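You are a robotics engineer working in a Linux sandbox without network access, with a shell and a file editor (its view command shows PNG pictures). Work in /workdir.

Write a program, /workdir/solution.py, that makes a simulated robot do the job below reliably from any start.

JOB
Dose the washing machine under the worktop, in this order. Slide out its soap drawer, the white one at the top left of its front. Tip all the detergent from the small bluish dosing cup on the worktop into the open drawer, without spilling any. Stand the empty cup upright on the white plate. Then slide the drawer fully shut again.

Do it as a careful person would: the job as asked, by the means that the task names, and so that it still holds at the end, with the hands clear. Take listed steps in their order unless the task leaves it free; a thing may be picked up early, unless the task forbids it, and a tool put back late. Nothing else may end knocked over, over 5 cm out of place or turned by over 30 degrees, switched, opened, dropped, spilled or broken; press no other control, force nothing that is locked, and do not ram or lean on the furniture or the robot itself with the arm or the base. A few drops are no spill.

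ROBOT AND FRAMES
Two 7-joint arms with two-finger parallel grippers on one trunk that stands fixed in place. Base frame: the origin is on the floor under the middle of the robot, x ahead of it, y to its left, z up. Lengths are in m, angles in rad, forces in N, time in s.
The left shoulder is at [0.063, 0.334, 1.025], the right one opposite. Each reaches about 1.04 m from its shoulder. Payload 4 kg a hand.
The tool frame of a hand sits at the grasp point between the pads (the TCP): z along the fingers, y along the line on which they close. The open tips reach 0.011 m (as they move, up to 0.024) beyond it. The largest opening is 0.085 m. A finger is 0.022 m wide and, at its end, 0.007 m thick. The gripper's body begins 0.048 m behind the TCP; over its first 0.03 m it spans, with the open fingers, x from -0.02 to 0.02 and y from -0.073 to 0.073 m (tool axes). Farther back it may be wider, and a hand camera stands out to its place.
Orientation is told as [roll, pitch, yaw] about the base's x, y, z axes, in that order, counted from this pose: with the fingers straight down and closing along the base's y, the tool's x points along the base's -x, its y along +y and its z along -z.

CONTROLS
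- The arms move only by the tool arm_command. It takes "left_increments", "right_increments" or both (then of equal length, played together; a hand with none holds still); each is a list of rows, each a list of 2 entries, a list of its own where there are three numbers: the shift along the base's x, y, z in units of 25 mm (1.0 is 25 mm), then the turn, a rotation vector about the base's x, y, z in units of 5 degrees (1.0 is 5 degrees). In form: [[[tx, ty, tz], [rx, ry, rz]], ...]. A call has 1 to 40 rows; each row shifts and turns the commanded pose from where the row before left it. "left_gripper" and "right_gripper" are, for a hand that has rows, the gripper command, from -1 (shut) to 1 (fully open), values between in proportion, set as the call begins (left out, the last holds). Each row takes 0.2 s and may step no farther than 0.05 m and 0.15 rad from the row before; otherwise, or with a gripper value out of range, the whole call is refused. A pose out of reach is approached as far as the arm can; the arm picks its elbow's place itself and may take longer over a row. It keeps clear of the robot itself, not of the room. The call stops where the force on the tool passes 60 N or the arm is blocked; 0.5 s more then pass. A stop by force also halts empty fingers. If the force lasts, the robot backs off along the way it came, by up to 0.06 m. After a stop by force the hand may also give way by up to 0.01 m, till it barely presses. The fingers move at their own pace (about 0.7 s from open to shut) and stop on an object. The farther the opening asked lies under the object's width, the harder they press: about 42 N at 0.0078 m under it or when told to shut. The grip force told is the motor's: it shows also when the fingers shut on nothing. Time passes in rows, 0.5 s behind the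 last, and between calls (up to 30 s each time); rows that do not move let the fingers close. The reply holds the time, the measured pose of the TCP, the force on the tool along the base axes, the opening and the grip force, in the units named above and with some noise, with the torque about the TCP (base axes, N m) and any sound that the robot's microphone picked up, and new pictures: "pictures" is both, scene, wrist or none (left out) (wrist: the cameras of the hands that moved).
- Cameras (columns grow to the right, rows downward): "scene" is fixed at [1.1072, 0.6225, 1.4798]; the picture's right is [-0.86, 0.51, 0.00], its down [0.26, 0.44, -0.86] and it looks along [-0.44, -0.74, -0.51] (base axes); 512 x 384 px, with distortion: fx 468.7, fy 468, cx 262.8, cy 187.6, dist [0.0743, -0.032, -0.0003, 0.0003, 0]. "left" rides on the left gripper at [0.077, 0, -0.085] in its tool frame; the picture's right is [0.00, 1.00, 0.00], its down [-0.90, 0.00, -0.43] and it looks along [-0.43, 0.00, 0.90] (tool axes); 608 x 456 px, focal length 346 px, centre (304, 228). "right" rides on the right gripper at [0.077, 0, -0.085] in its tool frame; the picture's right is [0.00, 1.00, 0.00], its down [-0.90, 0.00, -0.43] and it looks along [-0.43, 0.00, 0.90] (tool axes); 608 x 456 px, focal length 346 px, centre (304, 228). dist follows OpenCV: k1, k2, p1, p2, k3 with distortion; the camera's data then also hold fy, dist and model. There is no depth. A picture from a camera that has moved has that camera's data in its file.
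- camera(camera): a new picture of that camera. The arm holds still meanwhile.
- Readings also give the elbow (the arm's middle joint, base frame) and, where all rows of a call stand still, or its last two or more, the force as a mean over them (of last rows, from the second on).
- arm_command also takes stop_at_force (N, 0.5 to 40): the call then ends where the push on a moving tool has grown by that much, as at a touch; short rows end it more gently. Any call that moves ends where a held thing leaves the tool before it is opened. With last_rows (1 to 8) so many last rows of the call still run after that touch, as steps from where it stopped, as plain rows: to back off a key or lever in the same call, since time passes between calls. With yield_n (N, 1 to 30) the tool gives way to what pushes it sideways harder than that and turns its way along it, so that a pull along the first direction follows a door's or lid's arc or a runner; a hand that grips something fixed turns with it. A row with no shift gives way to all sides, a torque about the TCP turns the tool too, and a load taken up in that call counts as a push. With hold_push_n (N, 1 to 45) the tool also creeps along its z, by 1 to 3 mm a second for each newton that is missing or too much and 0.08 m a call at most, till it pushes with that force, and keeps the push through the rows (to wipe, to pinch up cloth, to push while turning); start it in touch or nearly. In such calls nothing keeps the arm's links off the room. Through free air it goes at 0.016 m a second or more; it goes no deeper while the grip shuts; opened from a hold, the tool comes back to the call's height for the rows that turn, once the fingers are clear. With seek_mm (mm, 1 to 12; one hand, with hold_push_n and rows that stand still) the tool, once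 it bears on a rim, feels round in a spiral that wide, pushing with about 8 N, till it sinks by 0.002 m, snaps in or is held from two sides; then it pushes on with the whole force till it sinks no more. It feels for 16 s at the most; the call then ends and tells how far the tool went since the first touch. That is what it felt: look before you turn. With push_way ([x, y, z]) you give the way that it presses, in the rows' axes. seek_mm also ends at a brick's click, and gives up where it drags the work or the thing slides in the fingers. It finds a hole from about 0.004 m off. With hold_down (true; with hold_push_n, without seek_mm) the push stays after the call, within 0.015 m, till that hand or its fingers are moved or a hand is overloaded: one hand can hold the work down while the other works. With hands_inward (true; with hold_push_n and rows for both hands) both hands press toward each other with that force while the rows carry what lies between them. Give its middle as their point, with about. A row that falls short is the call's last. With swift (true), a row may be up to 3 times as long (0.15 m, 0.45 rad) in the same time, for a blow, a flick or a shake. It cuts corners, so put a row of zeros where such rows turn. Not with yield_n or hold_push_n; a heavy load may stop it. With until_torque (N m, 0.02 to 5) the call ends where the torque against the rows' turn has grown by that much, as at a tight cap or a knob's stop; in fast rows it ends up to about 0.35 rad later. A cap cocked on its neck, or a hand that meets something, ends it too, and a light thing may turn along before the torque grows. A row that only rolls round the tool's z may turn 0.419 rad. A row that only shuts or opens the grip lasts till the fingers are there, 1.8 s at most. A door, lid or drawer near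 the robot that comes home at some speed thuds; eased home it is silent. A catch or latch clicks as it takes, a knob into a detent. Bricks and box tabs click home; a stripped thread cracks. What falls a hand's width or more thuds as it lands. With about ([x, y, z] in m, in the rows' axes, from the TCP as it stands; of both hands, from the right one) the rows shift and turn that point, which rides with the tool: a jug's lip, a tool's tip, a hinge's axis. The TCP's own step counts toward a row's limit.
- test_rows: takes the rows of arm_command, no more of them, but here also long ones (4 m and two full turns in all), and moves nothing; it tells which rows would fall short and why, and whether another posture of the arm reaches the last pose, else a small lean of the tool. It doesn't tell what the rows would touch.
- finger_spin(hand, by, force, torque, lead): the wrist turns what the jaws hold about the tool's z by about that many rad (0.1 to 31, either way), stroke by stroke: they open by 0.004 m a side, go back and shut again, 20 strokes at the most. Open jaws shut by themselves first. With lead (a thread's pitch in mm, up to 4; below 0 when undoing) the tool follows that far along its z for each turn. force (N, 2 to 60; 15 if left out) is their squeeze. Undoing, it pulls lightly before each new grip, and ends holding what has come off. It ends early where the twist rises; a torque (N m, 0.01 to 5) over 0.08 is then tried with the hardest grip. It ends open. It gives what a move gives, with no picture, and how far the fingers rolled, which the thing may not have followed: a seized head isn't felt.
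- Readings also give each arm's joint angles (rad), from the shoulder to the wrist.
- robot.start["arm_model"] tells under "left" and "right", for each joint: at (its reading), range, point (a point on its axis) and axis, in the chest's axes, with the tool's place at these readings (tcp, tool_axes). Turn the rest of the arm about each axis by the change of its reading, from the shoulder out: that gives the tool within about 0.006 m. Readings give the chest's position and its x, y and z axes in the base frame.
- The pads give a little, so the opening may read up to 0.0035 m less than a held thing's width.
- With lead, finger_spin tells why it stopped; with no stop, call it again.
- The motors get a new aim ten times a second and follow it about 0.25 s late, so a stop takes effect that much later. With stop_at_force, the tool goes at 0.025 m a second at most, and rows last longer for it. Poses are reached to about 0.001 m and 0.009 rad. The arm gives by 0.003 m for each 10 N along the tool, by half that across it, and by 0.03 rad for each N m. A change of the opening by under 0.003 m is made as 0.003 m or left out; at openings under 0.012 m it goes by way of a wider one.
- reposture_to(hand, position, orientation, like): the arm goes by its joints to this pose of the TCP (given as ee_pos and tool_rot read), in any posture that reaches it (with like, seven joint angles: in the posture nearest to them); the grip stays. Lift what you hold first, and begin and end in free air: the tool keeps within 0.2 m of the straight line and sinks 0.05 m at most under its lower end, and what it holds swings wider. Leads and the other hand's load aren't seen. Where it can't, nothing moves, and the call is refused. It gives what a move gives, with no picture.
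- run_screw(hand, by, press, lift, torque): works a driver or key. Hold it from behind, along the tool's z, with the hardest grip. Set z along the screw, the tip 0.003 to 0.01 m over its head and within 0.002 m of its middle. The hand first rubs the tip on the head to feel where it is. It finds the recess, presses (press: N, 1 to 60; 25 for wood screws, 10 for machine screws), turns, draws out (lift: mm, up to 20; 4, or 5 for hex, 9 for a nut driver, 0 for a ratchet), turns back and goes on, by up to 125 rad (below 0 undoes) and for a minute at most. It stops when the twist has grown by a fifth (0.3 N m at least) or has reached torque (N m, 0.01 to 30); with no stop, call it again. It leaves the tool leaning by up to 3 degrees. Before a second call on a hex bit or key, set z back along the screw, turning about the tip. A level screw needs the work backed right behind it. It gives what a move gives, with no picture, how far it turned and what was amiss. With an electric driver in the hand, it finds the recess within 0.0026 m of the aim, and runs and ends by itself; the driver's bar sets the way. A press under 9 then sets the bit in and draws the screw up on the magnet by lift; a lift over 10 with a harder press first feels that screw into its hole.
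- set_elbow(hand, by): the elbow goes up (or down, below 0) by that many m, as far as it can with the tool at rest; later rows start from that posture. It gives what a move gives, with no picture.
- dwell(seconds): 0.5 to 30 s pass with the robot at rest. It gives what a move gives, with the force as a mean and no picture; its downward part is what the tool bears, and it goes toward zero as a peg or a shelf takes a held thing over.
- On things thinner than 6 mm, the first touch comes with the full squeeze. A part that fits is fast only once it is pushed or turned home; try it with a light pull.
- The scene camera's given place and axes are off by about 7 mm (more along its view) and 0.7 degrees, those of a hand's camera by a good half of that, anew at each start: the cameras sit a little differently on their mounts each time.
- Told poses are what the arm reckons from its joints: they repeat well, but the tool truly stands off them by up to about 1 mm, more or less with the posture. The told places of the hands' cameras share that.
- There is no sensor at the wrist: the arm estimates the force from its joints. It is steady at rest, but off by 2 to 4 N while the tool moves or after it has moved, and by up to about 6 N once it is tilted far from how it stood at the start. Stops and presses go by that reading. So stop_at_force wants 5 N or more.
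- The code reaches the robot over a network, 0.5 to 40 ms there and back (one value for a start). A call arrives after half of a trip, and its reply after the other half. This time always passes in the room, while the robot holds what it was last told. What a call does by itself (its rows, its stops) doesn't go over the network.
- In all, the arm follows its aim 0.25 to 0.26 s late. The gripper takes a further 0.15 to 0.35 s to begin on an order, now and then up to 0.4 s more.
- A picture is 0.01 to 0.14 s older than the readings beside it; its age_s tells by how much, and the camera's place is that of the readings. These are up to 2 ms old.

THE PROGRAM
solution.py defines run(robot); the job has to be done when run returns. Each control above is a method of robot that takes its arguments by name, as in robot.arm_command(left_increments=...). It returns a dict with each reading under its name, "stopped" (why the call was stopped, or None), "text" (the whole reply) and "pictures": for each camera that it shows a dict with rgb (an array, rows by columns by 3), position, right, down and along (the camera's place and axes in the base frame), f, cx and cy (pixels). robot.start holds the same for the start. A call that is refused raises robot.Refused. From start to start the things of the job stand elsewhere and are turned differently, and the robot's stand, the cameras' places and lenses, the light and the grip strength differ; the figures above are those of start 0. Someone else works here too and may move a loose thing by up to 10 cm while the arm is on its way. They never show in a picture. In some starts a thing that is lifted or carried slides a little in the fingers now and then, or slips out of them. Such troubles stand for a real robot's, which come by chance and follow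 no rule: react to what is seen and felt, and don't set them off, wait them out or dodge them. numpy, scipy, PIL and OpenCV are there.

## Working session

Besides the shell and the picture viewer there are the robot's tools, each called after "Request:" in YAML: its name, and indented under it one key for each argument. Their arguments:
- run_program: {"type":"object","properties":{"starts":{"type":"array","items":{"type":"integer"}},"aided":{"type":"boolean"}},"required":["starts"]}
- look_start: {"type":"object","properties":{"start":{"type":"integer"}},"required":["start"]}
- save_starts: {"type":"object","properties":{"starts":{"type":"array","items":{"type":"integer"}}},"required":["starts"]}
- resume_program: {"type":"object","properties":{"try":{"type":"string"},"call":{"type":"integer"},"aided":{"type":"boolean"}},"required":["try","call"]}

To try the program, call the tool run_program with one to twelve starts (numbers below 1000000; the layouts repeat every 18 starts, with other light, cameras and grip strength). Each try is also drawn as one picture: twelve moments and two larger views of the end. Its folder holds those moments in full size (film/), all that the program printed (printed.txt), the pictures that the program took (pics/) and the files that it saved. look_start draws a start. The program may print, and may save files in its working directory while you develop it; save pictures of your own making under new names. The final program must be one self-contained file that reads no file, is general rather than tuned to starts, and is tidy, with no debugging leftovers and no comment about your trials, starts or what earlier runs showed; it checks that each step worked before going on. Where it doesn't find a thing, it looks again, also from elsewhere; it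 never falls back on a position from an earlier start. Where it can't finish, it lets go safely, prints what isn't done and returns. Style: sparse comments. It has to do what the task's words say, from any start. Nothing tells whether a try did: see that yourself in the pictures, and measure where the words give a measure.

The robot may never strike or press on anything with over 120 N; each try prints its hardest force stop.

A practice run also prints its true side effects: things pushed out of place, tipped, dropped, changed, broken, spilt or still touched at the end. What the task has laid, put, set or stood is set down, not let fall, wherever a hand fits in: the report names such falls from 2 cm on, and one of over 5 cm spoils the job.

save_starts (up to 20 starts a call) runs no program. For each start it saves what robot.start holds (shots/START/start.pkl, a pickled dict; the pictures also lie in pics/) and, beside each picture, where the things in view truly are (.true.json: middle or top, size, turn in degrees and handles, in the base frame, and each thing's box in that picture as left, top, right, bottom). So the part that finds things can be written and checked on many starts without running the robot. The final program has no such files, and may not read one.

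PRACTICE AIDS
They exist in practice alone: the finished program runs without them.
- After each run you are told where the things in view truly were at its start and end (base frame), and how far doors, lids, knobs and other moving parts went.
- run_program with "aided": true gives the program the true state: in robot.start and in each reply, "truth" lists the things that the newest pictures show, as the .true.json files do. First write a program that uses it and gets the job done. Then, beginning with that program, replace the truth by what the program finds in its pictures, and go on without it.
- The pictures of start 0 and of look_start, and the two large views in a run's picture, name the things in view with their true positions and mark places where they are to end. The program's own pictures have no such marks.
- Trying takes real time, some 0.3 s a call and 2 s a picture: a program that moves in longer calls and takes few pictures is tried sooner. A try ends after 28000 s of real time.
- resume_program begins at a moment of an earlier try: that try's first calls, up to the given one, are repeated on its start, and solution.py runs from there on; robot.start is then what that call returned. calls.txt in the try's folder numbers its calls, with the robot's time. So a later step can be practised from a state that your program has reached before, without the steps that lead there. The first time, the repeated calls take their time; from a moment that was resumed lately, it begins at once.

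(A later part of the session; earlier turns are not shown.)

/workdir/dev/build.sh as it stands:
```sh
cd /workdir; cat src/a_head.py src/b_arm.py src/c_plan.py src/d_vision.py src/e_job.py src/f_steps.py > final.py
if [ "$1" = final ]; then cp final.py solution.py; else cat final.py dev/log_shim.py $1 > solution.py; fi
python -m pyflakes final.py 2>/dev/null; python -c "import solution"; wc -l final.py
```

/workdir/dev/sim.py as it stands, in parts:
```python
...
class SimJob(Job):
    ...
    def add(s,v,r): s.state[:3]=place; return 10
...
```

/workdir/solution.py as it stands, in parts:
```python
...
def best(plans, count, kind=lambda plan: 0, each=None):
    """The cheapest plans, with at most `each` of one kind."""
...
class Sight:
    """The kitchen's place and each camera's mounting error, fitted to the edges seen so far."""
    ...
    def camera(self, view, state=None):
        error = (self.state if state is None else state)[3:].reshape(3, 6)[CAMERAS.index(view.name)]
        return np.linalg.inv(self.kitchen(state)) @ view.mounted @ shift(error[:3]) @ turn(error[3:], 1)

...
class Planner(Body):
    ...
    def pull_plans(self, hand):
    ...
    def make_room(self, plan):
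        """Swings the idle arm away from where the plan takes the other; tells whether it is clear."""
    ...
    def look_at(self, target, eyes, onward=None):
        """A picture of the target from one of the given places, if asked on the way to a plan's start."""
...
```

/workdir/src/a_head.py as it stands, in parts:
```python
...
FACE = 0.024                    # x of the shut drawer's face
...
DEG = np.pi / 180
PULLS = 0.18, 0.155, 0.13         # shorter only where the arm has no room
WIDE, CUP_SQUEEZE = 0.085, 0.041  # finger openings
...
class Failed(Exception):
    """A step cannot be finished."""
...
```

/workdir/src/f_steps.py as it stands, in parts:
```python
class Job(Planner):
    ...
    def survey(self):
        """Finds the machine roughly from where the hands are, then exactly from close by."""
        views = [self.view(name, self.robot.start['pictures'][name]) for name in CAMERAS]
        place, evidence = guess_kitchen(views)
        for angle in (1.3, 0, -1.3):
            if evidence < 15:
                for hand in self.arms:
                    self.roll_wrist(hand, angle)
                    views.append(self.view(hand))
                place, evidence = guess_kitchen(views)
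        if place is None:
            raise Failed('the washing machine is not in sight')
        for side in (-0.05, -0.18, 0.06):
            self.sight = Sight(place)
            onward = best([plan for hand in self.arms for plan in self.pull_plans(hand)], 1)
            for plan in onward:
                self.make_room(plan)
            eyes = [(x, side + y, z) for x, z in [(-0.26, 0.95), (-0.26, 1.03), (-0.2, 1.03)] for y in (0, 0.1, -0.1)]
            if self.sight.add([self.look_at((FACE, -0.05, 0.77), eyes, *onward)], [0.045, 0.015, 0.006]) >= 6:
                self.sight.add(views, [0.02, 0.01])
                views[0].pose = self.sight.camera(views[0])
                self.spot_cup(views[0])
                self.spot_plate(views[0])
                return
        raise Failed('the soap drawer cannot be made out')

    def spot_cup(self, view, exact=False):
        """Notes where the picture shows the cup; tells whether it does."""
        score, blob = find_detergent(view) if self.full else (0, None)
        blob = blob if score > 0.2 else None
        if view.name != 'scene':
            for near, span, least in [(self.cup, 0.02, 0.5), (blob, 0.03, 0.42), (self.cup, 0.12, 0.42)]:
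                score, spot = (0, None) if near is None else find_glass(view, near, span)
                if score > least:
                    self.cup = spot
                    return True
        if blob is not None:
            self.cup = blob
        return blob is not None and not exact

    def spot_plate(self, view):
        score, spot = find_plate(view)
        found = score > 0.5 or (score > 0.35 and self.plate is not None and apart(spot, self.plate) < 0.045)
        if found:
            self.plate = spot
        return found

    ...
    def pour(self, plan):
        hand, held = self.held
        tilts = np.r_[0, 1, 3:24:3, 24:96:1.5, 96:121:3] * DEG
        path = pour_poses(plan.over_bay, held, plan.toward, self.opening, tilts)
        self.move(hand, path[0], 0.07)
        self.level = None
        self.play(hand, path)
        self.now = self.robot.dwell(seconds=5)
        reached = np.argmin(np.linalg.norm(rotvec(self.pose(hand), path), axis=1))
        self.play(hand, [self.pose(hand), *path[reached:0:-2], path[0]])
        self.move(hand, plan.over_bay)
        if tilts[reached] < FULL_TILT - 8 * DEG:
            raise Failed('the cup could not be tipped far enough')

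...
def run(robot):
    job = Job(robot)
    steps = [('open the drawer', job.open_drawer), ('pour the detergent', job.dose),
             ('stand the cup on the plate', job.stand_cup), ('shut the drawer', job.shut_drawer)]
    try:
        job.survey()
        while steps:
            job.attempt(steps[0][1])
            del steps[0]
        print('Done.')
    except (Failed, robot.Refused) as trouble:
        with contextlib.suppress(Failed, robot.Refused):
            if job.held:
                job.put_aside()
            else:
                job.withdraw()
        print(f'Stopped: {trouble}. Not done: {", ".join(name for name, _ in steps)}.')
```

Request:
run_program:
  starts: [3,2]

```text
start 3: the program ran to its end; ended at 150 s after 69 calls; force stops 0; side effects: none; picture: runs/018_start3/film.png
truly, at the start (base frame, m): washing machine soap drawer middle [0.669, 0.103, 0.77], slid to 0.0 (shut 0.0, open 0.2); detergent dosing cup middle [0.619, -0.239, 0.93], turned -129.0 degrees; white side plate middle [0.83, 0.299, 0.91], turned -21.0 degrees; washing machine program dial middle [0.578, -0.075, 0.776], turned to -0.0 degrees (shut 0.0, open 315.0); washing machine power button middle [0.586, -0.228, 0.76], slid to -0.0 (shut 0.0, open 0.002); dishwasher start key middle [0.303, 0.296, 0.75], slid to -0.0 (shut 0.0, open 0.003); dishwasher programme key middle [0.303, 0.365, 0.75], slid to -0.0 (shut 0.0, open 0.003); washing machine start button middle [0.586, -0.332, 0.76], slid to -0.0 (shut 0.0, open 0.002)
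truly, at the end (base frame, m): washing machine soap drawer middle [0.669, 0.103, 0.77], slid to -0.0 (shut 0.0, open 0.2); detergent dosing cup middle [0.83, 0.298, 0.935], turned -82.0 degrees; white side plate middle [0.83, 0.299, 0.91], turned -21.0 degrees; washing machine program dial middle [0.578, -0.075, 0.776], turned to -0.0 degrees (shut 0.0, open 315.0); dishwasher start key middle [0.303, 0.296, 0.75], slid to -0.0 (shut 0.0, open 0.003); dishwasher programme key middle [0.303, 0.365, 0.75], slid to -0.0 (shut 0.0, open 0.003); washing machine power button middle [0.586, -0.228, 0.76], slid to -0.0 (shut 0.0, open 0.002); washing machine door middle [0.585, -0.082, 0.442], turned to 0.0 degrees (shut 0.0, open 130.0)
truly, parts that move: washing machine soap drawer slides from 0 (shut) to 200 (open) mm: 0 at the start, 0 to 129.3 on the way, -0 at the end; washing machine program dial turns from 0 (shut) to 315 (open) degrees: -0 at the start, -0 to -0 on the way, -0 at the end; washing machine power button slides from 0 (shut) to 2 (open) mm: -0 at the start, -0 to -0 on the way, -0 at the end; dishwasher start key slides from 0 (shut) to 3 (open) mm: -0 at the start, -0 to -0 on the way, -0 at the end; dishwasher programme key slides from 0 (shut) to 3 (open) mm: -0 at the start, -0 to -0 on the way, -0 at the end; washing machine start button slides from 0 (shut) to 2 (open) mm: -0 at the start, -0 to -0 on the way, -0 at the end; washing machine door turns from 0 (shut) to 130 (open) degrees: 0 at the start, 0 to 0 on the way, 0 at the end; dishwasher upper rack slides from 0 (shut) to 380 (open) mm: 0 at the start, 0 to 0 on the way, 0 at the end
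Done.

start 2: the program ran to its end; ended at 166 s after 73 calls; force stops 0; side effects: none; picture: runs/018_start2/film.png
truly, at the start (base frame, m): washing machine soap drawer middle [0.669, 0.403, 0.77], slid to 0.0 (shut 0.0, open 0.2); detergent dosing cup middle [0.647, 0.174, 0.93], turned -156.0 degrees; white side plate middle [0.717, 0.764, 0.91], turned 133.0 degrees; washing machine power button middle [0.586, 0.072, 0.76], slid to -0.0 (shut 0.0, open 0.002); dishwasher start key middle [0.303, 0.595, 0.75], slid to -0.0 (shut 0.0, open 0.003); washing machine start button middle [0.586, -0.033, 0.76], slid to -0.0 (shut 0.0, open 0.002); washing machine program dial middle [0.578, 0.225, 0.776], turned to -0.0 degrees (shut 0.0, open 315.0); dishwasher programme key middle [0.303, 0.665, 0.75], slid to -0.0 (shut 0.0, open 0.003)
truly, at the end (base frame, m): washing machine soap drawer middle [0.669, 0.403, 0.77], slid to 0.0 (shut 0.0, open 0.2); detergent dosing cup middle [0.716, 0.757, 0.935], turned -80.0 degrees; white side plate middle [0.717, 0.764, 0.91], turned 133.0 degrees; dishwasher start key middle [0.303, 0.595, 0.75], slid to -0.0 (shut 0.0, open 0.003); dishwasher programme key middle [0.303, 0.665, 0.75], slid to -0.0 (shut 0.0, open 0.003); washing machine door middle [0.585, 0.218, 0.442], turned to 0.0 degrees (shut 0.0, open 130.0)
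truly, parts that move: washing machine soap drawer slides from 0 (shut) to 200 (open) mm: 0 at the start, 0 to 130.1 on the way, 0 at the end; washing machine power button slides from 0 (shut) to 2 (open) mm: -0 at the start, -0 to -0 on the way, -0 at the end; dishwasher start key slides from 0 (shut) to 3 (open) mm: -0 at the start, -0 to -0 on the way, -0 at the end; washing machine start button slides from 0 (shut) to 2 (open) mm: -0 at the start, -0 to -0 on the way, -0 at the end; washing machine program dial turns from 0 (shut) to 315 (open) degrees: -0 at the start, -0 to -0 on the way, -0 at the end; dishwasher programme key slides from 0 (shut) to 3 (open) mm: -0 at the start, -0 to -0 on the way, -0 at the end; washing machine door turns from 0 (shut) to 130 (open) degrees: 0 at the start, 0 to 0 on the way, 0 at the end; oven door turns from 0 (shut) to 88 (open) degrees: -0 at the start, -0 to -0 on the way, -0 at the end
Done.
```

```bash
cd /workdir && python - <<'E'
def sub(f,a,b):
    s=open(f).read(); assert s.count(a)==1,(f,a,s.count(a)); open(f,'w').write(s.replace(a,b))
f='src/f_steps.py'
s=open(f).read()
i=s.index("        for side in (-0.05, -0.18, 0.06):"); j=s.index("    def spot_cup(")
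s=s[:i]+'''        for side in (-0.05, -0.18, 0.06):
            self.sight = Sight(place)
            with contextlib.suppress(Failed):
                if self.sight.add([self.look_at_drawer(side)], [0.045, 0.015, 0.006]) >= 6:
                    break
        else:
            raise Failed('the soap drawer cannot be made out')
        self.sight.add(views, [0.02, 0.01])
        views[0].pose = self.sight.camera(views[0])
        self.spot_cup(views[0])
        self.spot_plate(views[0])

    def look_at_drawer(self, side):
        onward = best([plan for hand in self.arms for plan in self.pull_plans(hand)], 1)
        for plan in onward:
            self.make_room(plan)
        eyes = [(x, side + y, z) for x, z in [(-0.26, 0.95), (-0.26, 1.03), (-0.2, 1.03)] for y in (0, 0.1, -0.1)]
        return self.look_at((FACE, -0.05, 0.77), eyes, *onward)

'''+s[j:]
open(f,'w').write(s)
sub(f,"    except (Failed, robot.Refused) as trouble:\n","    except Exception as trouble:\n")
sub('src/a_head.py','''PULLS = 0.18, 0.155, 0.13         # shorter''','''PULLS = 0.18, 0.155, 0.13         # drawer travel, shorter''')
E
bash dev/build.sh final; awk 'length>120{print FILENAME": "FNR": "length}' solution.py
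python - <<'E'
import ast,re,collections
src=open('/workdir/solution.py').read(); t=ast.parse(src)
words=collections.Counter(re.findall(r'[A-Za-z_]\w*',src))
names=[n.name for n in ast.walk(t) if isinstance(n,(ast.FunctionDef,ast.ClassDef))]+[x.id for n in t.body if isinstance(n,ast.Assign) for g in n.targets for x in ast.walk(g) if isinstance(x,ast.Name)]
print('unused',[n for n in names if words[n]<2]); print([l.strip() for l in src.split('\n') if 'print(' in l or 'open(' in l or 'truth' in l])
E
grep -n "#" solution.py | cut -c1-120 | sed -n 1,60p | awk -F'#' '{print $2}' | tr '\n' ';'; echo; python dev/sim.py 0 0 18; sed -n '/^class Job/,/def open_drawer/p' solution.py
```

```text
1317 final.py
unused ['run']
["print(f'Trying again: {trouble}.')", "print('Done.')", 'print(f\'Stopped: {trouble}. Not done: {", ".join(name for name, _ in steps)}.\')']
 worktop; x of the shut drawer's face; main wash compartment; y, z, radius; drawer travel, shorter only where the arm has no room; finger openings; lean, elbow, wrist; Edges of the kitchen: their ends, and how a picture changes toward their left.; worktop; machine's side; display; Boxes as x0, x1, y0, y1, z0, z1.; worktop; fronts; dial and keys; porthole; its handle; dishwasher door; oven tower; its handles; tall cupboard; wall cabinets; plants and tap; wall; unseen: overhead; unseen: far side of the room; Balls (x, y, z, radius) that cover a hand behind its fingers, in the tool frame.; the hand that last moved near something; (hand, the cup's pose in the tool frame); the foot of each; height of the detergent in the cup; handle grasps already tried;
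done 18 / 18 clean 18 way 17.2 rep 17.8 time 9.8 max 14.925400733947754
class Job(Planner):
    def __init__(self, robot):
        super().__init__(robot)
        self.full = True
        self.level = None   # height of the detergent in the cup
        self.bites = []     # handle grasps already tried

    def survey(self):
        """Finds the machine roughly from where the hands are, then exactly from close by."""
        views = [self.view(name, self.robot.start['pictures'][name]) for name in CAMERAS]
        place, evidence = guess_kitchen(views)
        for angle in (1.3, 0, -1.3):
            if evidence < 15:
                for hand in self.arms:
                    self.roll_wrist(hand, angle)
                    views.append(self.view(hand))
                place, evidence = guess_kitchen(views)
        if place is None:
            raise Failed('the washing machine is not in sight')
        for side in (-0.05, -0.18, 0.06):
            self.sight = Sight(place)
            with contextlib.suppress(Failed):
                if self.sight.add([self.look_at_drawer(side)], [0.045, 0.015, 0.006]) >= 6:
                    break
        else:
            raise Failed('the soap drawer cannot be made out')
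        self.sight.add(views, [0.02, 0.01])
        views[0].pose = self.sight.camera(views[0])
        self.spot_cup(views[0])
        self.spot_plate(views[0])

    def look_at_drawer(self, side):
        onward = best([plan for hand in self.arms for plan in self.pull_plans(hand)], 1)
        for plan in onward:
            self.make_room(plan)
        eyes = [(x, side + y, z) for x, z in [(-0.26, 0.95), (-0.26, 1.03), (-0.2, 1.03)] for y in (0, 0.1, -0.1)]
        return self.look_at((FACE, -0.05, 0.77), eyes, *onward)

    def spot_cup(self, view, exact=False):
        """Notes where the picture shows the cup; tells whether it does."""
        score, blob = find_detergent(view) if self.full else (0, None)
        blob = blob if score > 0.2 else None
        if view.name != 'scene':
            for near, span, least in [(self.cup, 0.02, 0.5), (blob, 0.03, 0.42), (self.cup, 0.12, 0.42)]:
                score, spot = (0, None) if near is None else find_glass(view, near, span)
                if score > least:
                    self.cup = spot
                    return True
        if blob is not None:
            self.cup = blob
        return blob is not None and not exact

    def spot_plate(self, view):
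        score, spot = find_plate(view)
        found = score > 0.5 or (score > 0.35 and self.plate is not None and apart(spot, self.plate) < 0.045)
        if found:
            self.plate = spot
        return found

    def search(self, spot, last, what):
        """Looks for a thing where it was last seen, then from places along the worktop."""
        targets = [] if last is None else [last]
        for target in targets + [np.array([0.22, y, TOP]) for y in (0, -0.25, 0.25, 0.5)]:
            eyes = [target + ring(-back, up, yaw * DEG)
                    for back, up in [(0.2, 0.3), (0.32, 0.32)] for yaw in (0, 35, -35, 65, -65)]
            with contextlib.suppress(Failed):
                if spot(self.look_at(target, eyes)) or spot(self.view('scene')):
                    return
        raise Failed(f'the {what} is nowhere to be seen')

    def open_drawer(self):
```

Request:
run_program:
  starts: [53739,275410,379757,565626,404599,130064,45177,1366,48617]

```text
start 53739: the program ran to its end; ended at 173 s after 73 calls; force stops 0; side effects: none; picture: runs/019_start53739/film.png
truly, at the start (base frame, m): washing machine soap drawer middle [0.546, -0.329, 0.77], slid to 0.0 (shut 0.0, open 0.2); detergent dosing cup middle [0.651, -0.481, 0.93], turned 112.0 degrees; white side plate middle [0.95, -0.101, 0.91], turned -8.0 degrees; washing machine program dial middle [0.356, -0.391, 0.776], turned to -0.0 degrees (shut 0.0, open 315.0); dishwasher start key middle [0.423, 0.066, 0.75], slid to -0.0 (shut 0.0, open 0.003); dishwasher programme key middle [0.472, 0.115, 0.75], slid to -0.0 (shut 0.0, open 0.003)
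truly, at the end (base frame, m): washing machine soap drawer middle [0.546, -0.329, 0.77], slid to -0.0 (shut 0.0, open 0.2); detergent dosing cup middle [0.956, -0.098, 0.935], turned -158.0 degrees; white side plate middle [0.95, -0.101, 0.91], turned -8.0 degrees; washing machine program dial middle [0.356, -0.391, 0.776], turned to -0.0 degrees (shut 0.0, open 315.0); dishwasher start key middle [0.423, 0.066, 0.75], slid to -0.0 (shut 0.0, open 0.003); dishwasher programme key middle [0.472, 0.115, 0.75], slid to -0.0 (shut 0.0, open 0.003); washing machine door middle [0.356, -0.401, 0.442], turned to 0.0 degrees (shut 0.0, open 130.0)
truly, parts that move: washing machine soap drawer slides from 0 (shut) to 200 (open) mm: 0 at the start, 0 to 178.2 on the way, -0 at the end; washing machine program dial turns from 0 (shut) to 315 (open) degrees: -0 at the start, -0 to -0 on the way, -0 at the end; dishwasher start key slides from 0 (shut) to 3 (open) mm: -0 at the start, -0 to -0 on the way, -0 at the end; dishwasher programme key slides from 0 (shut) to 3 (open) mm: -0 at the start, -0 to -0 on the way, -0 at the end; washing machine power button slides from 0 (shut) to 2 (open) mm: -0 at the start, -0 to -0 on the way, -0 at the end; washing machine door turns from 0 (shut) to 130 (open) degrees: 0 at the start, 0 to 0 on the way, 0 at the end; dishwasher upper rack slides from 0 (shut) to 380 (open) mm: 0 at the start, 0 to 0 on the way, 0 at the end
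Done.

start 275410: the program ran to its end; ended at 169 s after 76 calls; force stops 0; side effects: none; picture: runs/019_start275410/film.png
truly, at the start (base frame, m): washing machine soap drawer middle [0.723, -0.153, 0.77], slid to 0.0 (shut 0.0, open 0.2); detergent dosing cup middle [0.727, -0.124, 0.93], turned -50.0 degrees; white side plate middle [1.012, -0.01, 0.91], turned -102.0 degrees; washing machine program dial middle [0.532, -0.214, 0.776], turned to -0.0 degrees (shut 0.0, open 315.0); washing machine power button middle [0.43, -0.327, 0.76], slid to -0.0 (shut 0.0, open 0.002); washing machine start button middle [0.356, -0.402, 0.76], slid to -0.0 (shut 0.0, open 0.002)
truly, at the end (base frame, m): washing machine soap drawer middle [0.723, -0.153, 0.77], slid to -0.0 (shut 0.0, open 0.2); detergent dosing cup middle [1.004, -0.003, 0.935], turned -50.0 degrees; white side plate middle [1.012, -0.01, 0.91], turned -102.0 degrees; washing machine program dial middle [0.532, -0.214, 0.776], turned to -0.0 degrees (shut 0.0, open 315.0); washing machine power button middle [0.43, -0.327, 0.76], slid to -0.0 (shut 0.0, open 0.002); washing machine door middle [0.533, -0.224, 0.442], turned to 0.0 degrees (shut 0.0, open 130.0)
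truly, parts that move: washing machine soap drawer slides from 0 (shut) to 200 (open) mm: 0 at the start, 0 to 180.5 on the way, -0 at the end; washing machine program dial turns from 0 (shut) to 315 (open) degrees: -0 at the start, -0 to -0 on the way, -0 at the end; washing machine power button slides from 0 (shut) to 2 (open) mm: -0 at the start, -0 to -0 on the way, -0 at the end; washing machine start button slides from 0 (shut) to 2 (open) mm: -0 at the start, -0 to -0 on the way, -0 at the end; dishwasher start key slides from 0 (shut) to 3 (open) mm: -0 at the start, -0 to -0 on the way, -0 at the end; dishwasher programme key slides from 0 (shut) to 3 (open) mm: -0 at the start, -0 to -0 on the way, -0 at the end; washing machine door turns from 0 (shut) to 130 (open) degrees: 0 at the start, 0 to 0 on the way, 0 at the end; dishwasher upper rack slides from 0 (shut) to 380 (open) mm: 0 at the start, 0 to 0 on the way, 0 at the end
Done.

start 379757: the program ran to its end; ended at 180 s after 76 calls; force stops 0; side effects: none; picture: runs/019_start379757/film.png
truly, at the start (base frame, m): washing machine soap drawer middle [0.758, -0.117, 0.77], slid to 0.0 (shut 0.0, open 0.2); detergent dosing cup middle [0.609, -0.243, 0.93], turned 33.0 degrees; white side plate middle [0.913, -0.209, 0.91], turned -4.0 degrees; washing machine power button middle [0.465, -0.292, 0.76], slid to -0.0 (shut 0.0, open 0.002); washing machine program dial middle [0.568, -0.179, 0.776], turned to -0.0 degrees (shut 0.0, open 315.0); washing machine start button middle [0.391, -0.366, 0.76], slid to -0.0 (shut 0.0, open 0.002); dishwasher start key middle [0.635, 0.278, 0.75], slid to -0.0 (shut 0.0, open 0.003)
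truly, at the end (base frame, m): washing machine soap drawer middle [0.758, -0.117, 0.77], slid to -0.0 (shut 0.0, open 0.2); detergent dosing cup middle [0.906, -0.211, 0.935], turned 35.0 degrees; white side plate middle [0.913, -0.209, 0.91], turned -4.0 degrees; washing machine program dial middle [0.568, -0.179, 0.776], turned to -0.0 degrees (shut 0.0, open 315.0); washing machine door middle [0.568, -0.189, 0.442], turned to 0.0 degrees (shut 0.0, open 130.0)
truly, parts that move: washing machine soap drawer slides from 0 (shut) to 200 (open) mm: 0 at the start, 0 to 179.8 on the way, -0 at the end; washing machine power button slides from 0 (shut) to 2 (open) mm: -0 at the start, -0 to -0 on the way, -0 at the end; washing machine program dial turns from 0 (shut) to 315 (open) degrees: -0 at the start, -0 to -0 on the way, -0 at the end; washing machine start button slides from 0 (shut) to 2 (open) mm: -0 at the start, -0 to -0 on the way, -0 at the end; dishwasher start key slides from 0 (shut) to 3 (open) mm: -0 at the start, -0 to -0 on the way, -0 at the end; dishwasher programme key slides from 0 (shut) to 3 (open) mm: -0 at the start, -0 to -0 on the way, -0 at the end; washing machine door turns from 0 (shut) to 130 (open) degrees: 0 at the start, 0 to 0 on the way, 0 at the end; oven door turns from 0 (shut) to 88 (open) degrees: -0 at the start, -0 to -0 on the way, -0 at the end
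Done.

start 565626: the program ran to its end; ended at 169 s after 73 calls; force stops 0; side effects: none; picture: runs/019_start565626/film.png
truly, at the start (base frame, m): washing machine soap drawer middle [0.669, 0.403, 0.77], slid to 0.0 (shut 0.0, open 0.2); detergent dosing cup middle [0.737, 0.272, 0.93], turned -79.0 degrees; white side plate middle [0.684, 0.79, 0.91], turned -150.0 degrees; dishwasher start key middle [0.303, 0.595, 0.75], slid to -0.0 (shut 0.0, open 0.003); dishwasher programme key middle [0.303, 0.665, 0.75], slid to -0.0 (shut 0.0, open 0.003); washing machine power button middle [0.586, 0.072, 0.76], slid to -0.0 (shut 0.0, open 0.002)
truly, at the end (base frame, m): washing machine soap drawer middle [0.669, 0.403, 0.77], slid to -0.0 (shut 0.0, open 0.2); detergent dosing cup middle [0.679, 0.8, 0.935], turned -20.0 degrees; white side plate middle [0.684, 0.79, 0.91], turned -150.0 degrees; dishwasher start key middle [0.303, 0.595, 0.75], slid to -0.0 (shut 0.0, open 0.003); washing machine door middle [0.585, 0.218, 0.442], turned to 0.0 degrees (shut 0.0, open 130.0)
truly, parts that move: washing machine soap drawer slides from 0 (shut) to 200 (open) mm: 0 at the start, 0 to 178.9 on the way, -0 at the end; dishwasher start key slides from 0 (shut) to 3 (open) mm: -0 at the start, -0 to -0 on the way, -0 at the end; dishwasher programme key slides from 0 (shut) to 3 (open) mm: -0 at the start, -0 to -0 on the way, -0 at the end; washing machine power button slides from 0 (shut) to 2 (open) mm: -0 at the start, -0 to -0 on the way, -0 at the end; washing machine program dial turns from 0 (shut) to 315 (open) degrees: -0 at the start, -0 to -0 on the way, -0 at the end; washing machine start button slides from 0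 (shut) to 2 (open) mm: -0 at the start, -0 to -0 on the way, -0 at the end; washing machine door turns from 0 (shut) to 130 (open) degrees: 0 at the start, 0 to 0 on the way, 0 at the end; oven door turns from 0 (shut) to 88 (open) degrees: -0 at the start, -0 to -0 on the way, -0 at the end
Done.

start 404599: the program ran to its end; ended at 160 s after 72 calls; force stops 0; side effects: none; picture: runs/019_start404599/film.png
truly, at the start (base frame, m): washing machine soap drawer middle [0.895, -0.091, 0.77], slid to 0.0 (shut 0.0, open 0.2); detergent dosing cup middle [0.938, 0.01, 0.93], turned -37.0 degrees; white side plate middle [0.733, 0.199, 0.91], turned 55.0 degrees; dishwasher programme key middle [0.451, -0.164, 0.75], slid to -0.0 (shut 0.0, open 0.003); dishwasher start key middle [0.5, -0.213, 0.75], slid to -0.0 (shut 0.0, open 0.003)
truly, at the end (base frame, m): washing machine soap drawer middle [0.895, -0.091, 0.77], slid to -0.0 (shut 0.0, open 0.2); detergent dosing cup middle [0.732, 0.198, 0.935], turned -29.0 degrees; white side plate middle [0.733, 0.199, 0.91], turned 55.0 degrees; washing machine program dial middle [0.956, -0.281, 0.776], turned to -0.0 degrees (shut 0.0, open 315.0); dishwasher start key middle [0.5, -0.213, 0.75], slid to -0.0 (shut 0.0, open 0.003); dishwasher programme key middle [0.451, -0.164, 0.75], slid to -0.0 (shut 0.0, open 0.003); washing machine door middle [0.967, -0.281, 0.442], turned to 0.0 degrees (shut 0.0, open 130.0)
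truly, parts that move: washing machine soap drawer slides from 0 (shut) to 200 (open) mm: 0 at the start, 0 to 179.9 on the way, -0 at the end; dishwasher programme key slides from 0 (shut) to 3 (open) mm: -0 at the start, -0 to -0 on the way, -0 at the end; dishwasher start key slides from 0 (shut) to 3 (open) mm: -0 at the start, -0 to -0 on the way, -0 at the end; washing machine program dial turns from 0 (shut) to 315 (open) degrees: -0 at the start, -0 to -0 on the way, -0 at the end; washing machine power button slides from 0 (shut) to 2 (open) mm: -0 at the start, -0 to -0 on the way, -0 at the end; washing machine door turns from 0 (shut) to 130 (open) degrees: 0 at the start, 0 to 0 on the way, 0 at the end; dishwasher upper rack slides from 0 (shut) to 380 (open) mm: 0 at the start, 0 to 0 on the way, 0 at the end
Done.

start 130064: the program ran to its end; ended at 181 s after 76 calls; force stops 0; side effects: none; picture: runs/019_start130064/film.png
truly, at the start (base frame, m): washing machine soap drawer middle [0.758, -0.117, 0.77], slid to 0.0 (shut 0.0, open 0.2); detergent dosing cup middle [0.776, -0.254, 0.93], turned -2.0 degrees; white side plate middle [0.911, -0.095, 0.91], turned 6.0 degrees; washing machine power button middle [0.465, -0.292, 0.76], slid to -0.0 (shut 0.0, open 0.002); washing machine program dial middle [0.568, -0.179, 0.776], turned to -0.0 degrees (shut 0.0, open 315.0); washing machine start button middle [0.391, -0.366, 0.76], slid to -0.0 (shut 0.0, open 0.002); dishwasher start key middle [0.635, 0.278, 0.75], slid to -0.0 (shut 0.0, open 0.003)
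truly, at the end (base frame, m): washing machine soap drawer middle [0.758, -0.117, 0.77], slid to -0.0 (shut 0.0, open 0.2); detergent dosing cup middle [0.907, -0.095, 0.935], turned -2.0 degrees; white side plate middle [0.911, -0.095, 0.91], turned 6.0 degrees; washing machine program dial middle [0.568, -0.179, 0.776], turned to -0.0 degrees (shut 0.0, open 315.0); washing machine door middle [0.568, -0.189, 0.442], turned to 0.0 degrees (shut 0.0, open 130.0)
truly, parts that move: washing machine soap drawer slides from 0 (shut) to 200 (open) mm: 0 at the start, 0 to 180.4 on the way, -0 at the end; washing machine power button slides from 0 (shut) to 2 (open) mm: -0 at the start, -0 to -0 on the way, -0 at the end; washing machine program dial turns from 0 (shut) to 315 (open) degrees: -0 at the start, -0 to -0 on the way, -0 at the end; washing machine start button slides from 0 (shut) to 2 (open) mm: -0 at the start, -0 to -0 on the way, -0 at the end; dishwasher start key slides from 0 (shut) to 3 (open) mm: -0 at the start, -0 to -0 on the way, -0 at the end; dishwasher programme key slides from 0 (shut) to 3 (open) mm: -0 at the start, -0 to -0 on the way, -0 at the end; washing machine door turns from 0 (shut) to 130 (open) degrees: 0 at the start, 0 to 0 on the way, 0 at the end; oven door turns from 0 (shut) to 88 (open) degrees: -0 at the start, -0 to -0 on the way, -0 at the end
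Done.

start 45177: the program ran to its end; ended at 165 s after 73 calls; force stops 0; side effects: none; picture: runs/019_start45177/film.png
truly, at the start (base frame, m): washing machine soap drawer middle [0.669, 0.403, 0.77], slid to 0.0 (shut 0.0, open 0.2); detergent dosing cup middle [0.811, 0.309, 0.93], turned 170.0 degrees; white side plate middle [0.732, 0.57, 0.91], turned 137.0 degrees; washing machine start button middle [0.586, -0.033, 0.76], slid to -0.0 (shut 0.0, open 0.002); dishwasher start key middle [0.303, 0.595, 0.75], slid to -0.0 (shut 0.0, open 0.003); washing machine power button middle [0.586, 0.072, 0.76], slid to -0.0 (shut 0.0, open 0.002)
truly, at the end (base frame, m): washing machine soap drawer middle [0.669, 0.403, 0.77], slid to -0.0 (shut 0.0, open 0.2); detergent dosing cup middle [0.733, 0.571, 0.935], turned 118.0 degrees; white side plate middle [0.732, 0.57, 0.91], turned 137.0 degrees; dishwasher start key middle [0.303, 0.595, 0.75], slid to -0.0 (shut 0.0, open 0.003); washing machine door middle [0.585, 0.218, 0.442], turned to 0.0 degrees (shut 0.0, open 130.0)
truly, parts that move: washing machine soap drawer slides from 0 (shut) to 200 (open) mm: 0 at the start, 0 to 180.1 on the way, -0 at the end; washing machine start button slides from 0 (shut) to 2 (open) mm: -0 at the start, -0 to -0 on the way, -0 at the end; dishwasher start key slides from 0 (shut) to 3 (open) mm: -0 at the start, -0 to -0 on the way, -0 at the end; washing machine power button slides from 0 (shut) to 2 (open) mm: -0 at the start, -0 to -0 on the way, -0 at the end; washing machine program dial turns from 0 (shut) to 315 (open) degrees: -0 at the start, -0 to -0 on the way, -0 at the end; dishwasher programme key slides from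 0 (shut) to 3 (open) mm: -0 at the start, -0 to -0 on the way, -0 at the end; washing machine door turns from 0 (shut) to 130 (open) degrees: 0 at the start, 0 to 0 on the way, 0 at the end
Done.

start 1366: the program ran to its end; ended at 169 s after 73 calls; force stops 0; side effects: none; picture: runs/019_start1366/film.png
truly, at the start (base frame, m): washing machine soap drawer middle [0.453, -0.619, 0.77], slid to 0.0 (shut 0.0, open 0.2); detergent dosing cup middle [0.154, -0.597, 0.93], turned 133.0 degrees; white side plate middle [0.397, -0.613, 0.91], turned -141.0 degrees; washing machine program dial middle [0.275, -0.528, 0.776], turned to -0.0 degrees (shut 0.0, open 315.0)
truly, at the end (base frame, m): washing machine soap drawer middle [0.453, -0.619, 0.77], slid to -0.0 (shut 0.0, open 0.2); detergent dosing cup middle [0.394, -0.614, 0.935], turned 177.0 degrees; white side plate middle [0.397, -0.613, 0.91], turned -141.0 degrees; washing machine program dial middle [0.275, -0.528, 0.776], turned to -0.0 degrees (shut 0.0, open 315.0); dishwasher start key middle [0.645, -0.253, 0.75], slid to -0.0 (shut 0.0, open 0.003); washing machine door middle [0.268, -0.535, 0.442], turned to 0.0 degrees (shut 0.0, open 130.0)
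truly, parts that move: washing machine soap drawer slides from 0 (shut) to 200 (open) mm: 0 at the start, 0 to 179.1 on the way, -0 at the end; washing machine program dial turns from 0 (shut) to 315 (open) degrees: -0 at the start, -0 to -0 on the way, -0 at the end; dishwasher start key slides from 0 (shut) to 3 (open) mm: -0 at the start, -0 to -0 on the way, -0 at the end; dishwasher programme key slides from 0 (shut) to 3 (open) mm: -0 at the start, -0 to -0 on the way, -0 at the end; washing machine power button slides from 0 (shut) to 2 (open) mm: -0 at the start, -0 to -0 on the way, -0 at the end; washing machine door turns from 0 (shut) to 130 (open) degrees: 0 at the start, 0 to 0 on the way, 0 at the end
Done.

start 48617: the program ran to its end; ended at 160 s after 70 calls; force stops 0; side effects: none; picture: runs/019_start48617/film.png
truly, at the start (base frame, m): washing machine soap drawer middle [0.895, -0.091, 0.77], slid to 0.0 (shut 0.0, open 0.2); detergent dosing cup middle [0.808, 0.059, 0.93], turned -17.0 degrees; white side plate middle [0.644, 0.32, 0.91], turned -156.0 degrees; dishwasher programme key middle [0.451, -0.164, 0.75], slid to -0.0 (shut 0.0, open 0.003); dishwasher start key middle [0.5, -0.213, 0.75], slid to -0.0 (shut 0.0, open 0.003)
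truly, at the end (base frame, m): washing machine soap drawer middle [0.895, -0.091, 0.77], slid to -0.0 (shut 0.0, open 0.2); detergent dosing cup middle [0.639, 0.319, 0.935], turned -4.0 degrees; white side plate middle [0.644, 0.32, 0.91], turned -156.0 degrees; dishwasher start key middle [0.5, -0.213, 0.75], slid to -0.0 (shut 0.0, open 0.003); dishwasher programme key middle [0.451, -0.164, 0.75], slid to -0.0 (shut 0.0, open 0.003); washing machine door middle [0.967, -0.281, 0.442], turned to 0.0 degrees (shut 0.0, open 130.0)
truly, parts that move: washing machine soap drawer slides from 0 (shut) to 200 (open) mm: 0 at the start, 0 to 178.4 on the way, -0 at the end; dishwasher programme key slides from 0 (shut) to 3 (open) mm: -0 at the start, -0 to -0 on the way, -0 at the end; dishwasher start key slides from 0 (shut) to 3 (open) mm: -0 at the start, -0 to -0 on the way, -0 at the end; washing machine program dial turns from 0 (shut) to 315 (open) degrees: -0 at the start, -0 to -0 on the way, -0 at the end; washing machine power button slides from 0 (shut) to 2 (open) mm: -0 at the start, -0 to -0 on the way, -0 at the end; washing machine door turns from 0 (shut) to 130 (open) degrees: 0 at the start, 0 to 0 on the way, 0 at the end; dishwasher upper rack slides from 0 (shut) to 380 (open) mm: 0 at the start, 0 to 0 on the way, 0 at the end
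Done.
```

```bash
cd /workdir && ls runs/019_start1366/film runs/019_start1366/pics | tr '\n' ' '; cat > dev/verify.py <<'E'
import sys,glob,re
from PIL import Image,ImageDraw
runs=sorted(glob.glob(f'/workdir/runs/{sys.argv[1]}_*')); n=len(runs); cols=3
W=Image.new('RGB',(cols*640,((n+cols-1)//cols)*240))
for i,r in enumerate(runs):
    film=sorted(glob.glob(r+'/film/*.png')); pics=sorted(p for p in glob.glob(r+'/pics/*.png') if 'scene' not in p)
    for j,p in enumerate([film[int(sys.argv[2])],pics[-1]]):
        m=Image.open(p).convert('RGB').resize((320,240)); ImageDraw.Draw(m).text((3,3),r.split('_')[-1],fill='yellow'); W.paste(m,((i%cols)*640+j*320,(i//cols)*240))
W.save('/workdir/view/verify.png')
E
python dev/verify.py 019 9
```

```text
runs/019_start1366/film: 00_0s.png 01_14s.png 02_36s.png 03_45s.png 04_55s.png 05_72s.png 06_93s.png 07_111s.png 08_119s.png 09_133s.png 10_160s.png 11_169s.png  runs/019_start1366/pics: 000_left.json 000_left.png 000_right.json 000_right.png 000_scene.json 000_scene.png 004_left.json 004_left.png 011_left.json 011_left.png 028_scene.json 028_scene.png 041_left.json 041_left.png 043_left.json 043_left.png 045_left.json 045_left.png 048_left.json 048_left.png 050_left.json 050_left.png 053_left.json 053_left.png 064_scene.json 064_scene.png 066_left.json 066_left.png 068_left.json 068_left.png 071_left.json 071_left.png 075_left.json 075_left.png 079_left.json 079_left.png 
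```

View /workdir/view/verify.png

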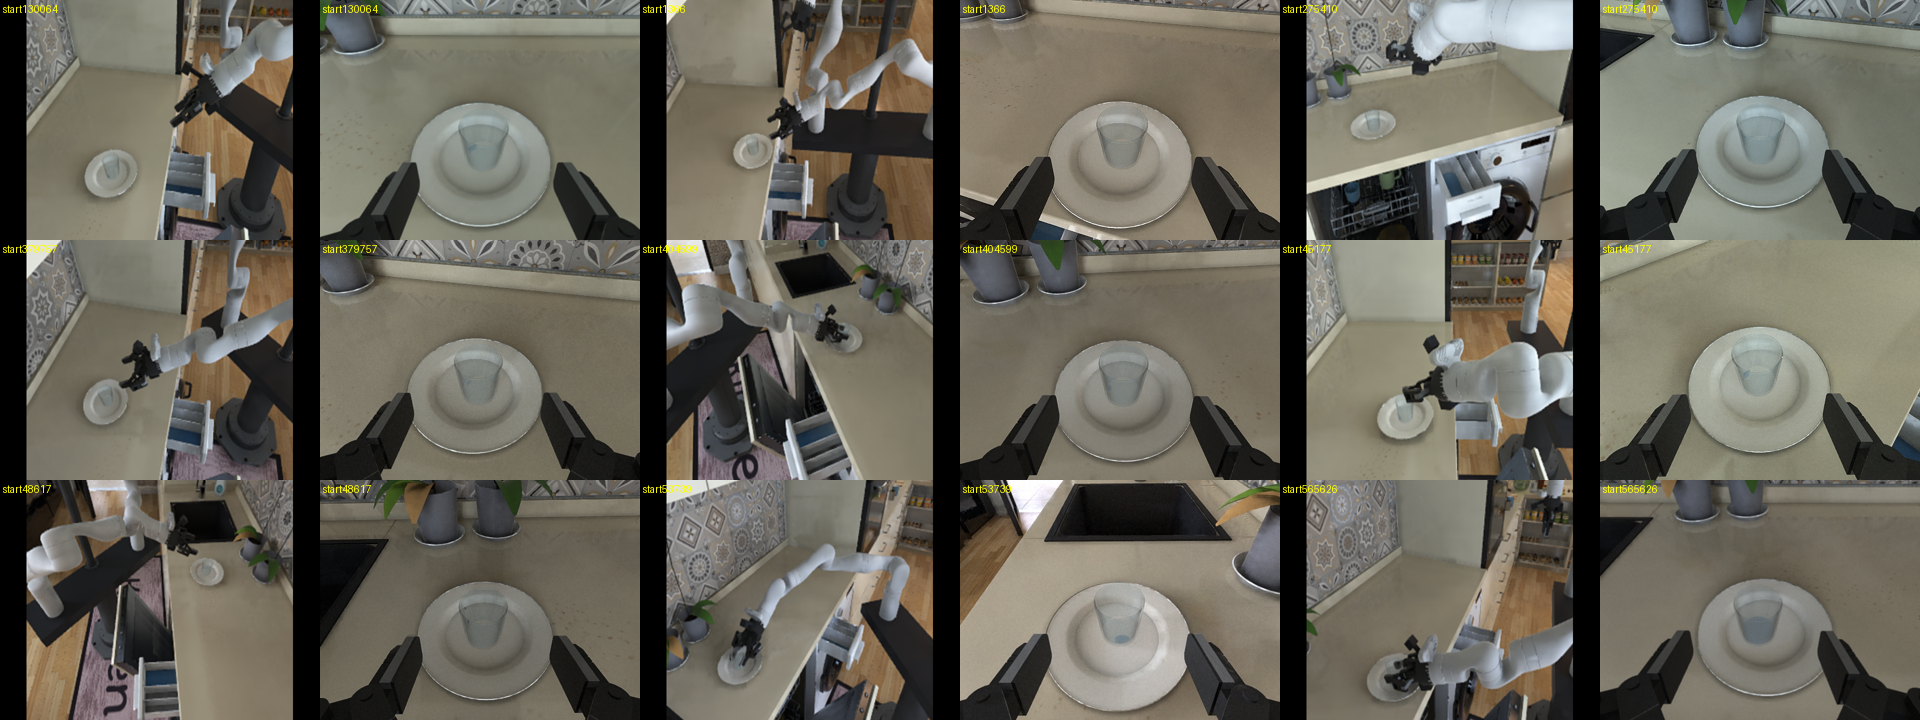

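```bash
cd /workdir && python - <<'E'
import glob
from PIL import Image,ImageDraw
W=Image.new('RGB',(5*384,3*300))
for i,s in enumerate(['565626','53739','130064']):
    pics=sorted(p for p in glob.glob(f'runs/019_start{s}/pics/*.png') if 'scene' not in p)
    for j,p in enumerate([pics[-6],pics[-5],pics[-3],pics[-2],pics[-1]]):
        box=(204,180,404,336) if j==4 else (144,190,464,440)
        m=Image.open(p).convert('RGB').crop(box).resize((384,300),Image.LANCZOS); ImageDraw.Draw(m).text((3,3),s+' '+p.split('/')[-1],fill='yellow'); W.paste(m,(j*384,i*300))
W.save('view/resid.png')
E
```

```text
(no output)
```

View /workdir/view/resid.png

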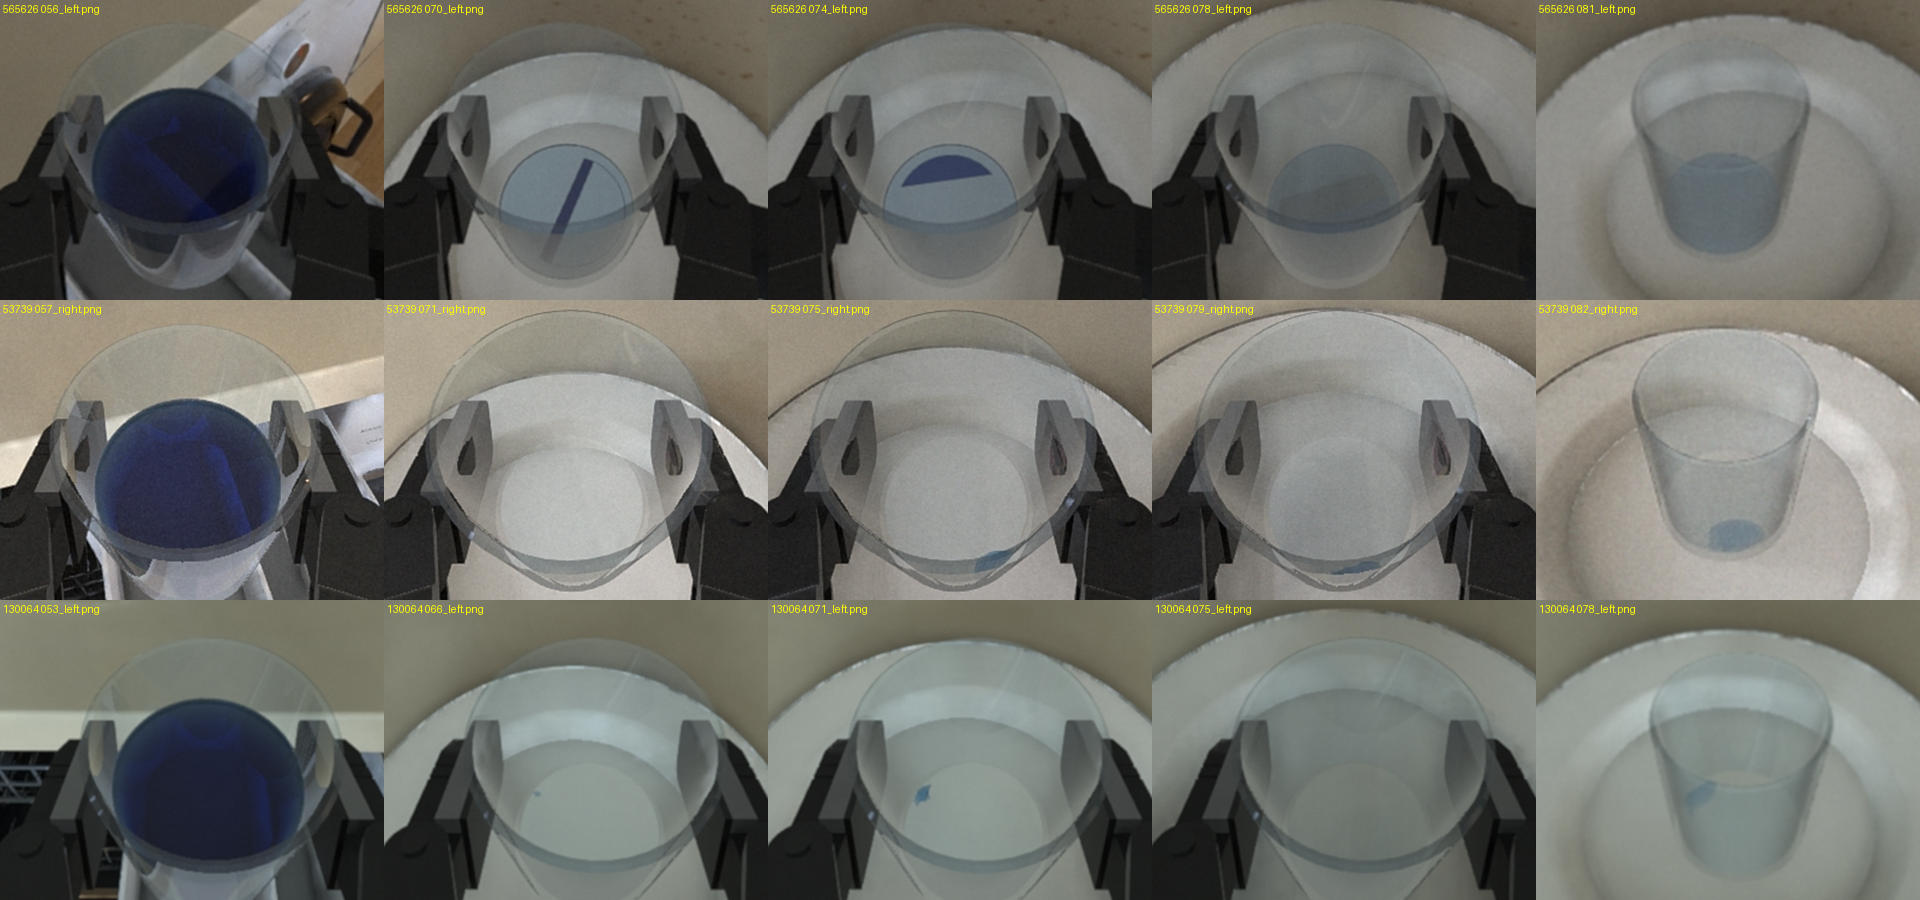

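```bash
cd /workdir && cp solution.py old/final_v1.py && sed -i 's/dwell(seconds=5)/dwell(seconds=15)/' src/f_steps.py && bash dev/build.sh && grep -n "dwell" -B4 -A2 runs/019_start565626/calls.txt runs/019_start53739/calls.txt runs/019_start130064/calls.txt | cut -c1-100
```

```text
1317 final.py
runs/019_start565626/calls.txt-43-43 84.6 s camera
runs/019_start565626/calls.txt-44-44 87.7 s arm_command
runs/019_start565626/calls.txt-45-45 96.3 s arm_command
runs/019_start565626/calls.txt-46-46 101.8 s arm_command
runs/019_start565626/calls.txt:47:47 107.3 s dwell
runs/019_start565626/calls.txt-48-48 114.7 s arm_command
runs/019_start565626/calls.txt-49-49 116.8 s arm_command
--
runs/019_start53739/calls.txt-44-44 83.5 s camera
runs/019_start53739/calls.txt-45-45 86.7 s arm_command
runs/019_start53739/calls.txt-46-46 95.2 s arm_command
runs/019_start53739/calls.txt-47-47 100.7 s arm_command
runs/019_start53739/calls.txt:48:48 106.3 s dwell
runs/019_start53739/calls.txt-49-49 113.6 s arm_command
runs/019_start53739/calls.txt-50-50 115.8 s arm_command
--
runs/019_start130064/calls.txt-41-41 84.9 s camera
runs/019_start130064/calls.txt-42-42 88.0 s arm_command
runs/019_start130064/calls.txt-43-43 96.5 s arm_command
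runs/019_start130064/calls.txt-44-44 102.1 s arm_command
runs/019_start130064/calls.txt:45:45 107.6 s dwell
runs/019_start130064/calls.txt-46-46 114.9 s arm_command
runs/019_start130064/calls.txt-47-47 117.0 s arm_command
```

Request:
run_program:
  starts: [565626,53739]

```text
start 565626: the program ran to its end; ended at 183 s after 74 calls; force stops 0; side effects: none; picture: runs/020_start565626/film.png
truly, at the start (base frame, m): washing machine soap drawer middle [0.669, 0.403, 0.77], slid to 0.0 (shut 0.0, open 0.2); detergent dosing cup middle [0.737, 0.272, 0.93], turned -79.0 degrees; white side plate middle [0.684, 0.79, 0.91], turned -150.0 degrees; dishwasher start key middle [0.303, 0.595, 0.75], slid to -0.0 (shut 0.0, open 0.003); dishwasher programme key middle [0.303, 0.665, 0.75], slid to -0.0 (shut 0.0, open 0.003); washing machine power button middle [0.586, 0.072, 0.76], slid to -0.0 (shut 0.0, open 0.002)
truly, at the end (base frame, m): washing machine soap drawer middle [0.669, 0.403, 0.77], slid to -0.0 (shut 0.0, open 0.2); detergent dosing cup middle [0.68, 0.799, 0.935], turned -20.0 degrees; white side plate middle [0.684, 0.79, 0.91], turned -150.0 degrees; dishwasher start key middle [0.303, 0.595, 0.75], slid to -0.0 (shut 0.0, open 0.003); washing machine door middle [0.585, 0.218, 0.442], turned to 0.0 degrees (shut 0.0, open 130.0)
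truly, parts that move: washing machine soap drawer slides from 0 (shut) to 200 (open) mm: 0 at the start, 0 to 178.9 on the way, -0 at the end; dishwasher start key slides from 0 (shut) to 3 (open) mm: -0 at the start, -0 to -0 on the way, -0 at the end; dishwasher programme key slides from 0 (shut) to 3 (open) mm: -0 at the start, -0 to -0 on the way, -0 at the end; washing machine power button slides from 0 (shut) to 2 (open) mm: -0 at the start, -0 to -0 on the way, -0 at the end; washing machine program dial turns from 0 (shut) to 315 (open) degrees: -0 at the start, -0 to -0 on the way, -0 at the end; washing machine start button slides from 0 (shut) to 2 (open) mm: -0 at the start, -0 to -0 on the way, -0 at the end; washing machine door turns from 0 (shut) to 130 (open) degrees: 0 at the start, 0 to 0 on the way, 0 at the end; oven door turns from 0 (shut) to 88 (open) degrees: -0 at the start, -0 to -0 on the way, -0 at the end
Done.

start 53739: the program ran to its end; ended at 185 s after 73 calls; force stops 0; side effects: none; picture: runs/020_start53739/film.png
truly, at the start (base frame, m): washing machine soap drawer middle [0.546, -0.329, 0.77], slid to 0.0 (shut 0.0, open 0.2); detergent dosing cup middle [0.651, -0.481, 0.93], turned 112.0 degrees; white side plate middle [0.95, -0.101, 0.91], turned -8.0 degrees; washing machine program dial middle [0.356, -0.391, 0.776], turned to -0.0 degrees (shut 0.0, open 315.0); dishwasher start key middle [0.423, 0.066, 0.75], slid to -0.0 (shut 0.0, open 0.003); dishwasher programme key middle [0.472, 0.115, 0.75], slid to -0.0 (shut 0.0, open 0.003)
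truly, at the end (base frame, m): washing machine soap drawer middle [0.546, -0.329, 0.77], slid to -0.0 (shut 0.0, open 0.2); detergent dosing cup middle [0.957, -0.099, 0.935], turned -158.0 degrees; white side plate middle [0.95, -0.101, 0.91], turned -8.0 degrees; washing machine program dial middle [0.356, -0.391, 0.776], turned to -0.0 degrees (shut 0.0, open 315.0); dishwasher start key middle [0.423, 0.066, 0.75], slid to -0.0 (shut 0.0, open 0.003); dishwasher programme key middle [0.472, 0.115, 0.75], slid to -0.0 (shut 0.0, open 0.003); washing machine door middle [0.356, -0.401, 0.442], turned to 0.0 degrees (shut 0.0, open 130.0)
truly, parts that move: washing machine soap drawer slides from 0 (shut) to 200 (open) mm: 0 at the start, 0 to 180.2 on the way, -0 at the end; washing machine program dial turns from 0 (shut) to 315 (open) degrees: -0 at the start, -0 to -0 on the way, -0 at the end; dishwasher start key slides from 0 (shut) to 3 (open) mm: -0 at the start, -0 to -0 on the way, -0 at the end; dishwasher programme key slides from 0 (shut) to 3 (open) mm: -0 at the start, -0 to -0 on the way, -0 at the end; washing machine power button slides from 0 (shut) to 2 (open) mm: -0 at the start, -0 to -0 on the way, -0 at the end; washing machine door turns from 0 (shut) to 130 (open) degrees: 0 at the start, 0 to 0 on the way, 0 at the end; dishwasher upper rack slides from 0 (shut) to 380 (open) mm: 0 at the start, 0 to 0 on the way, 0 at the end
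Done.
```

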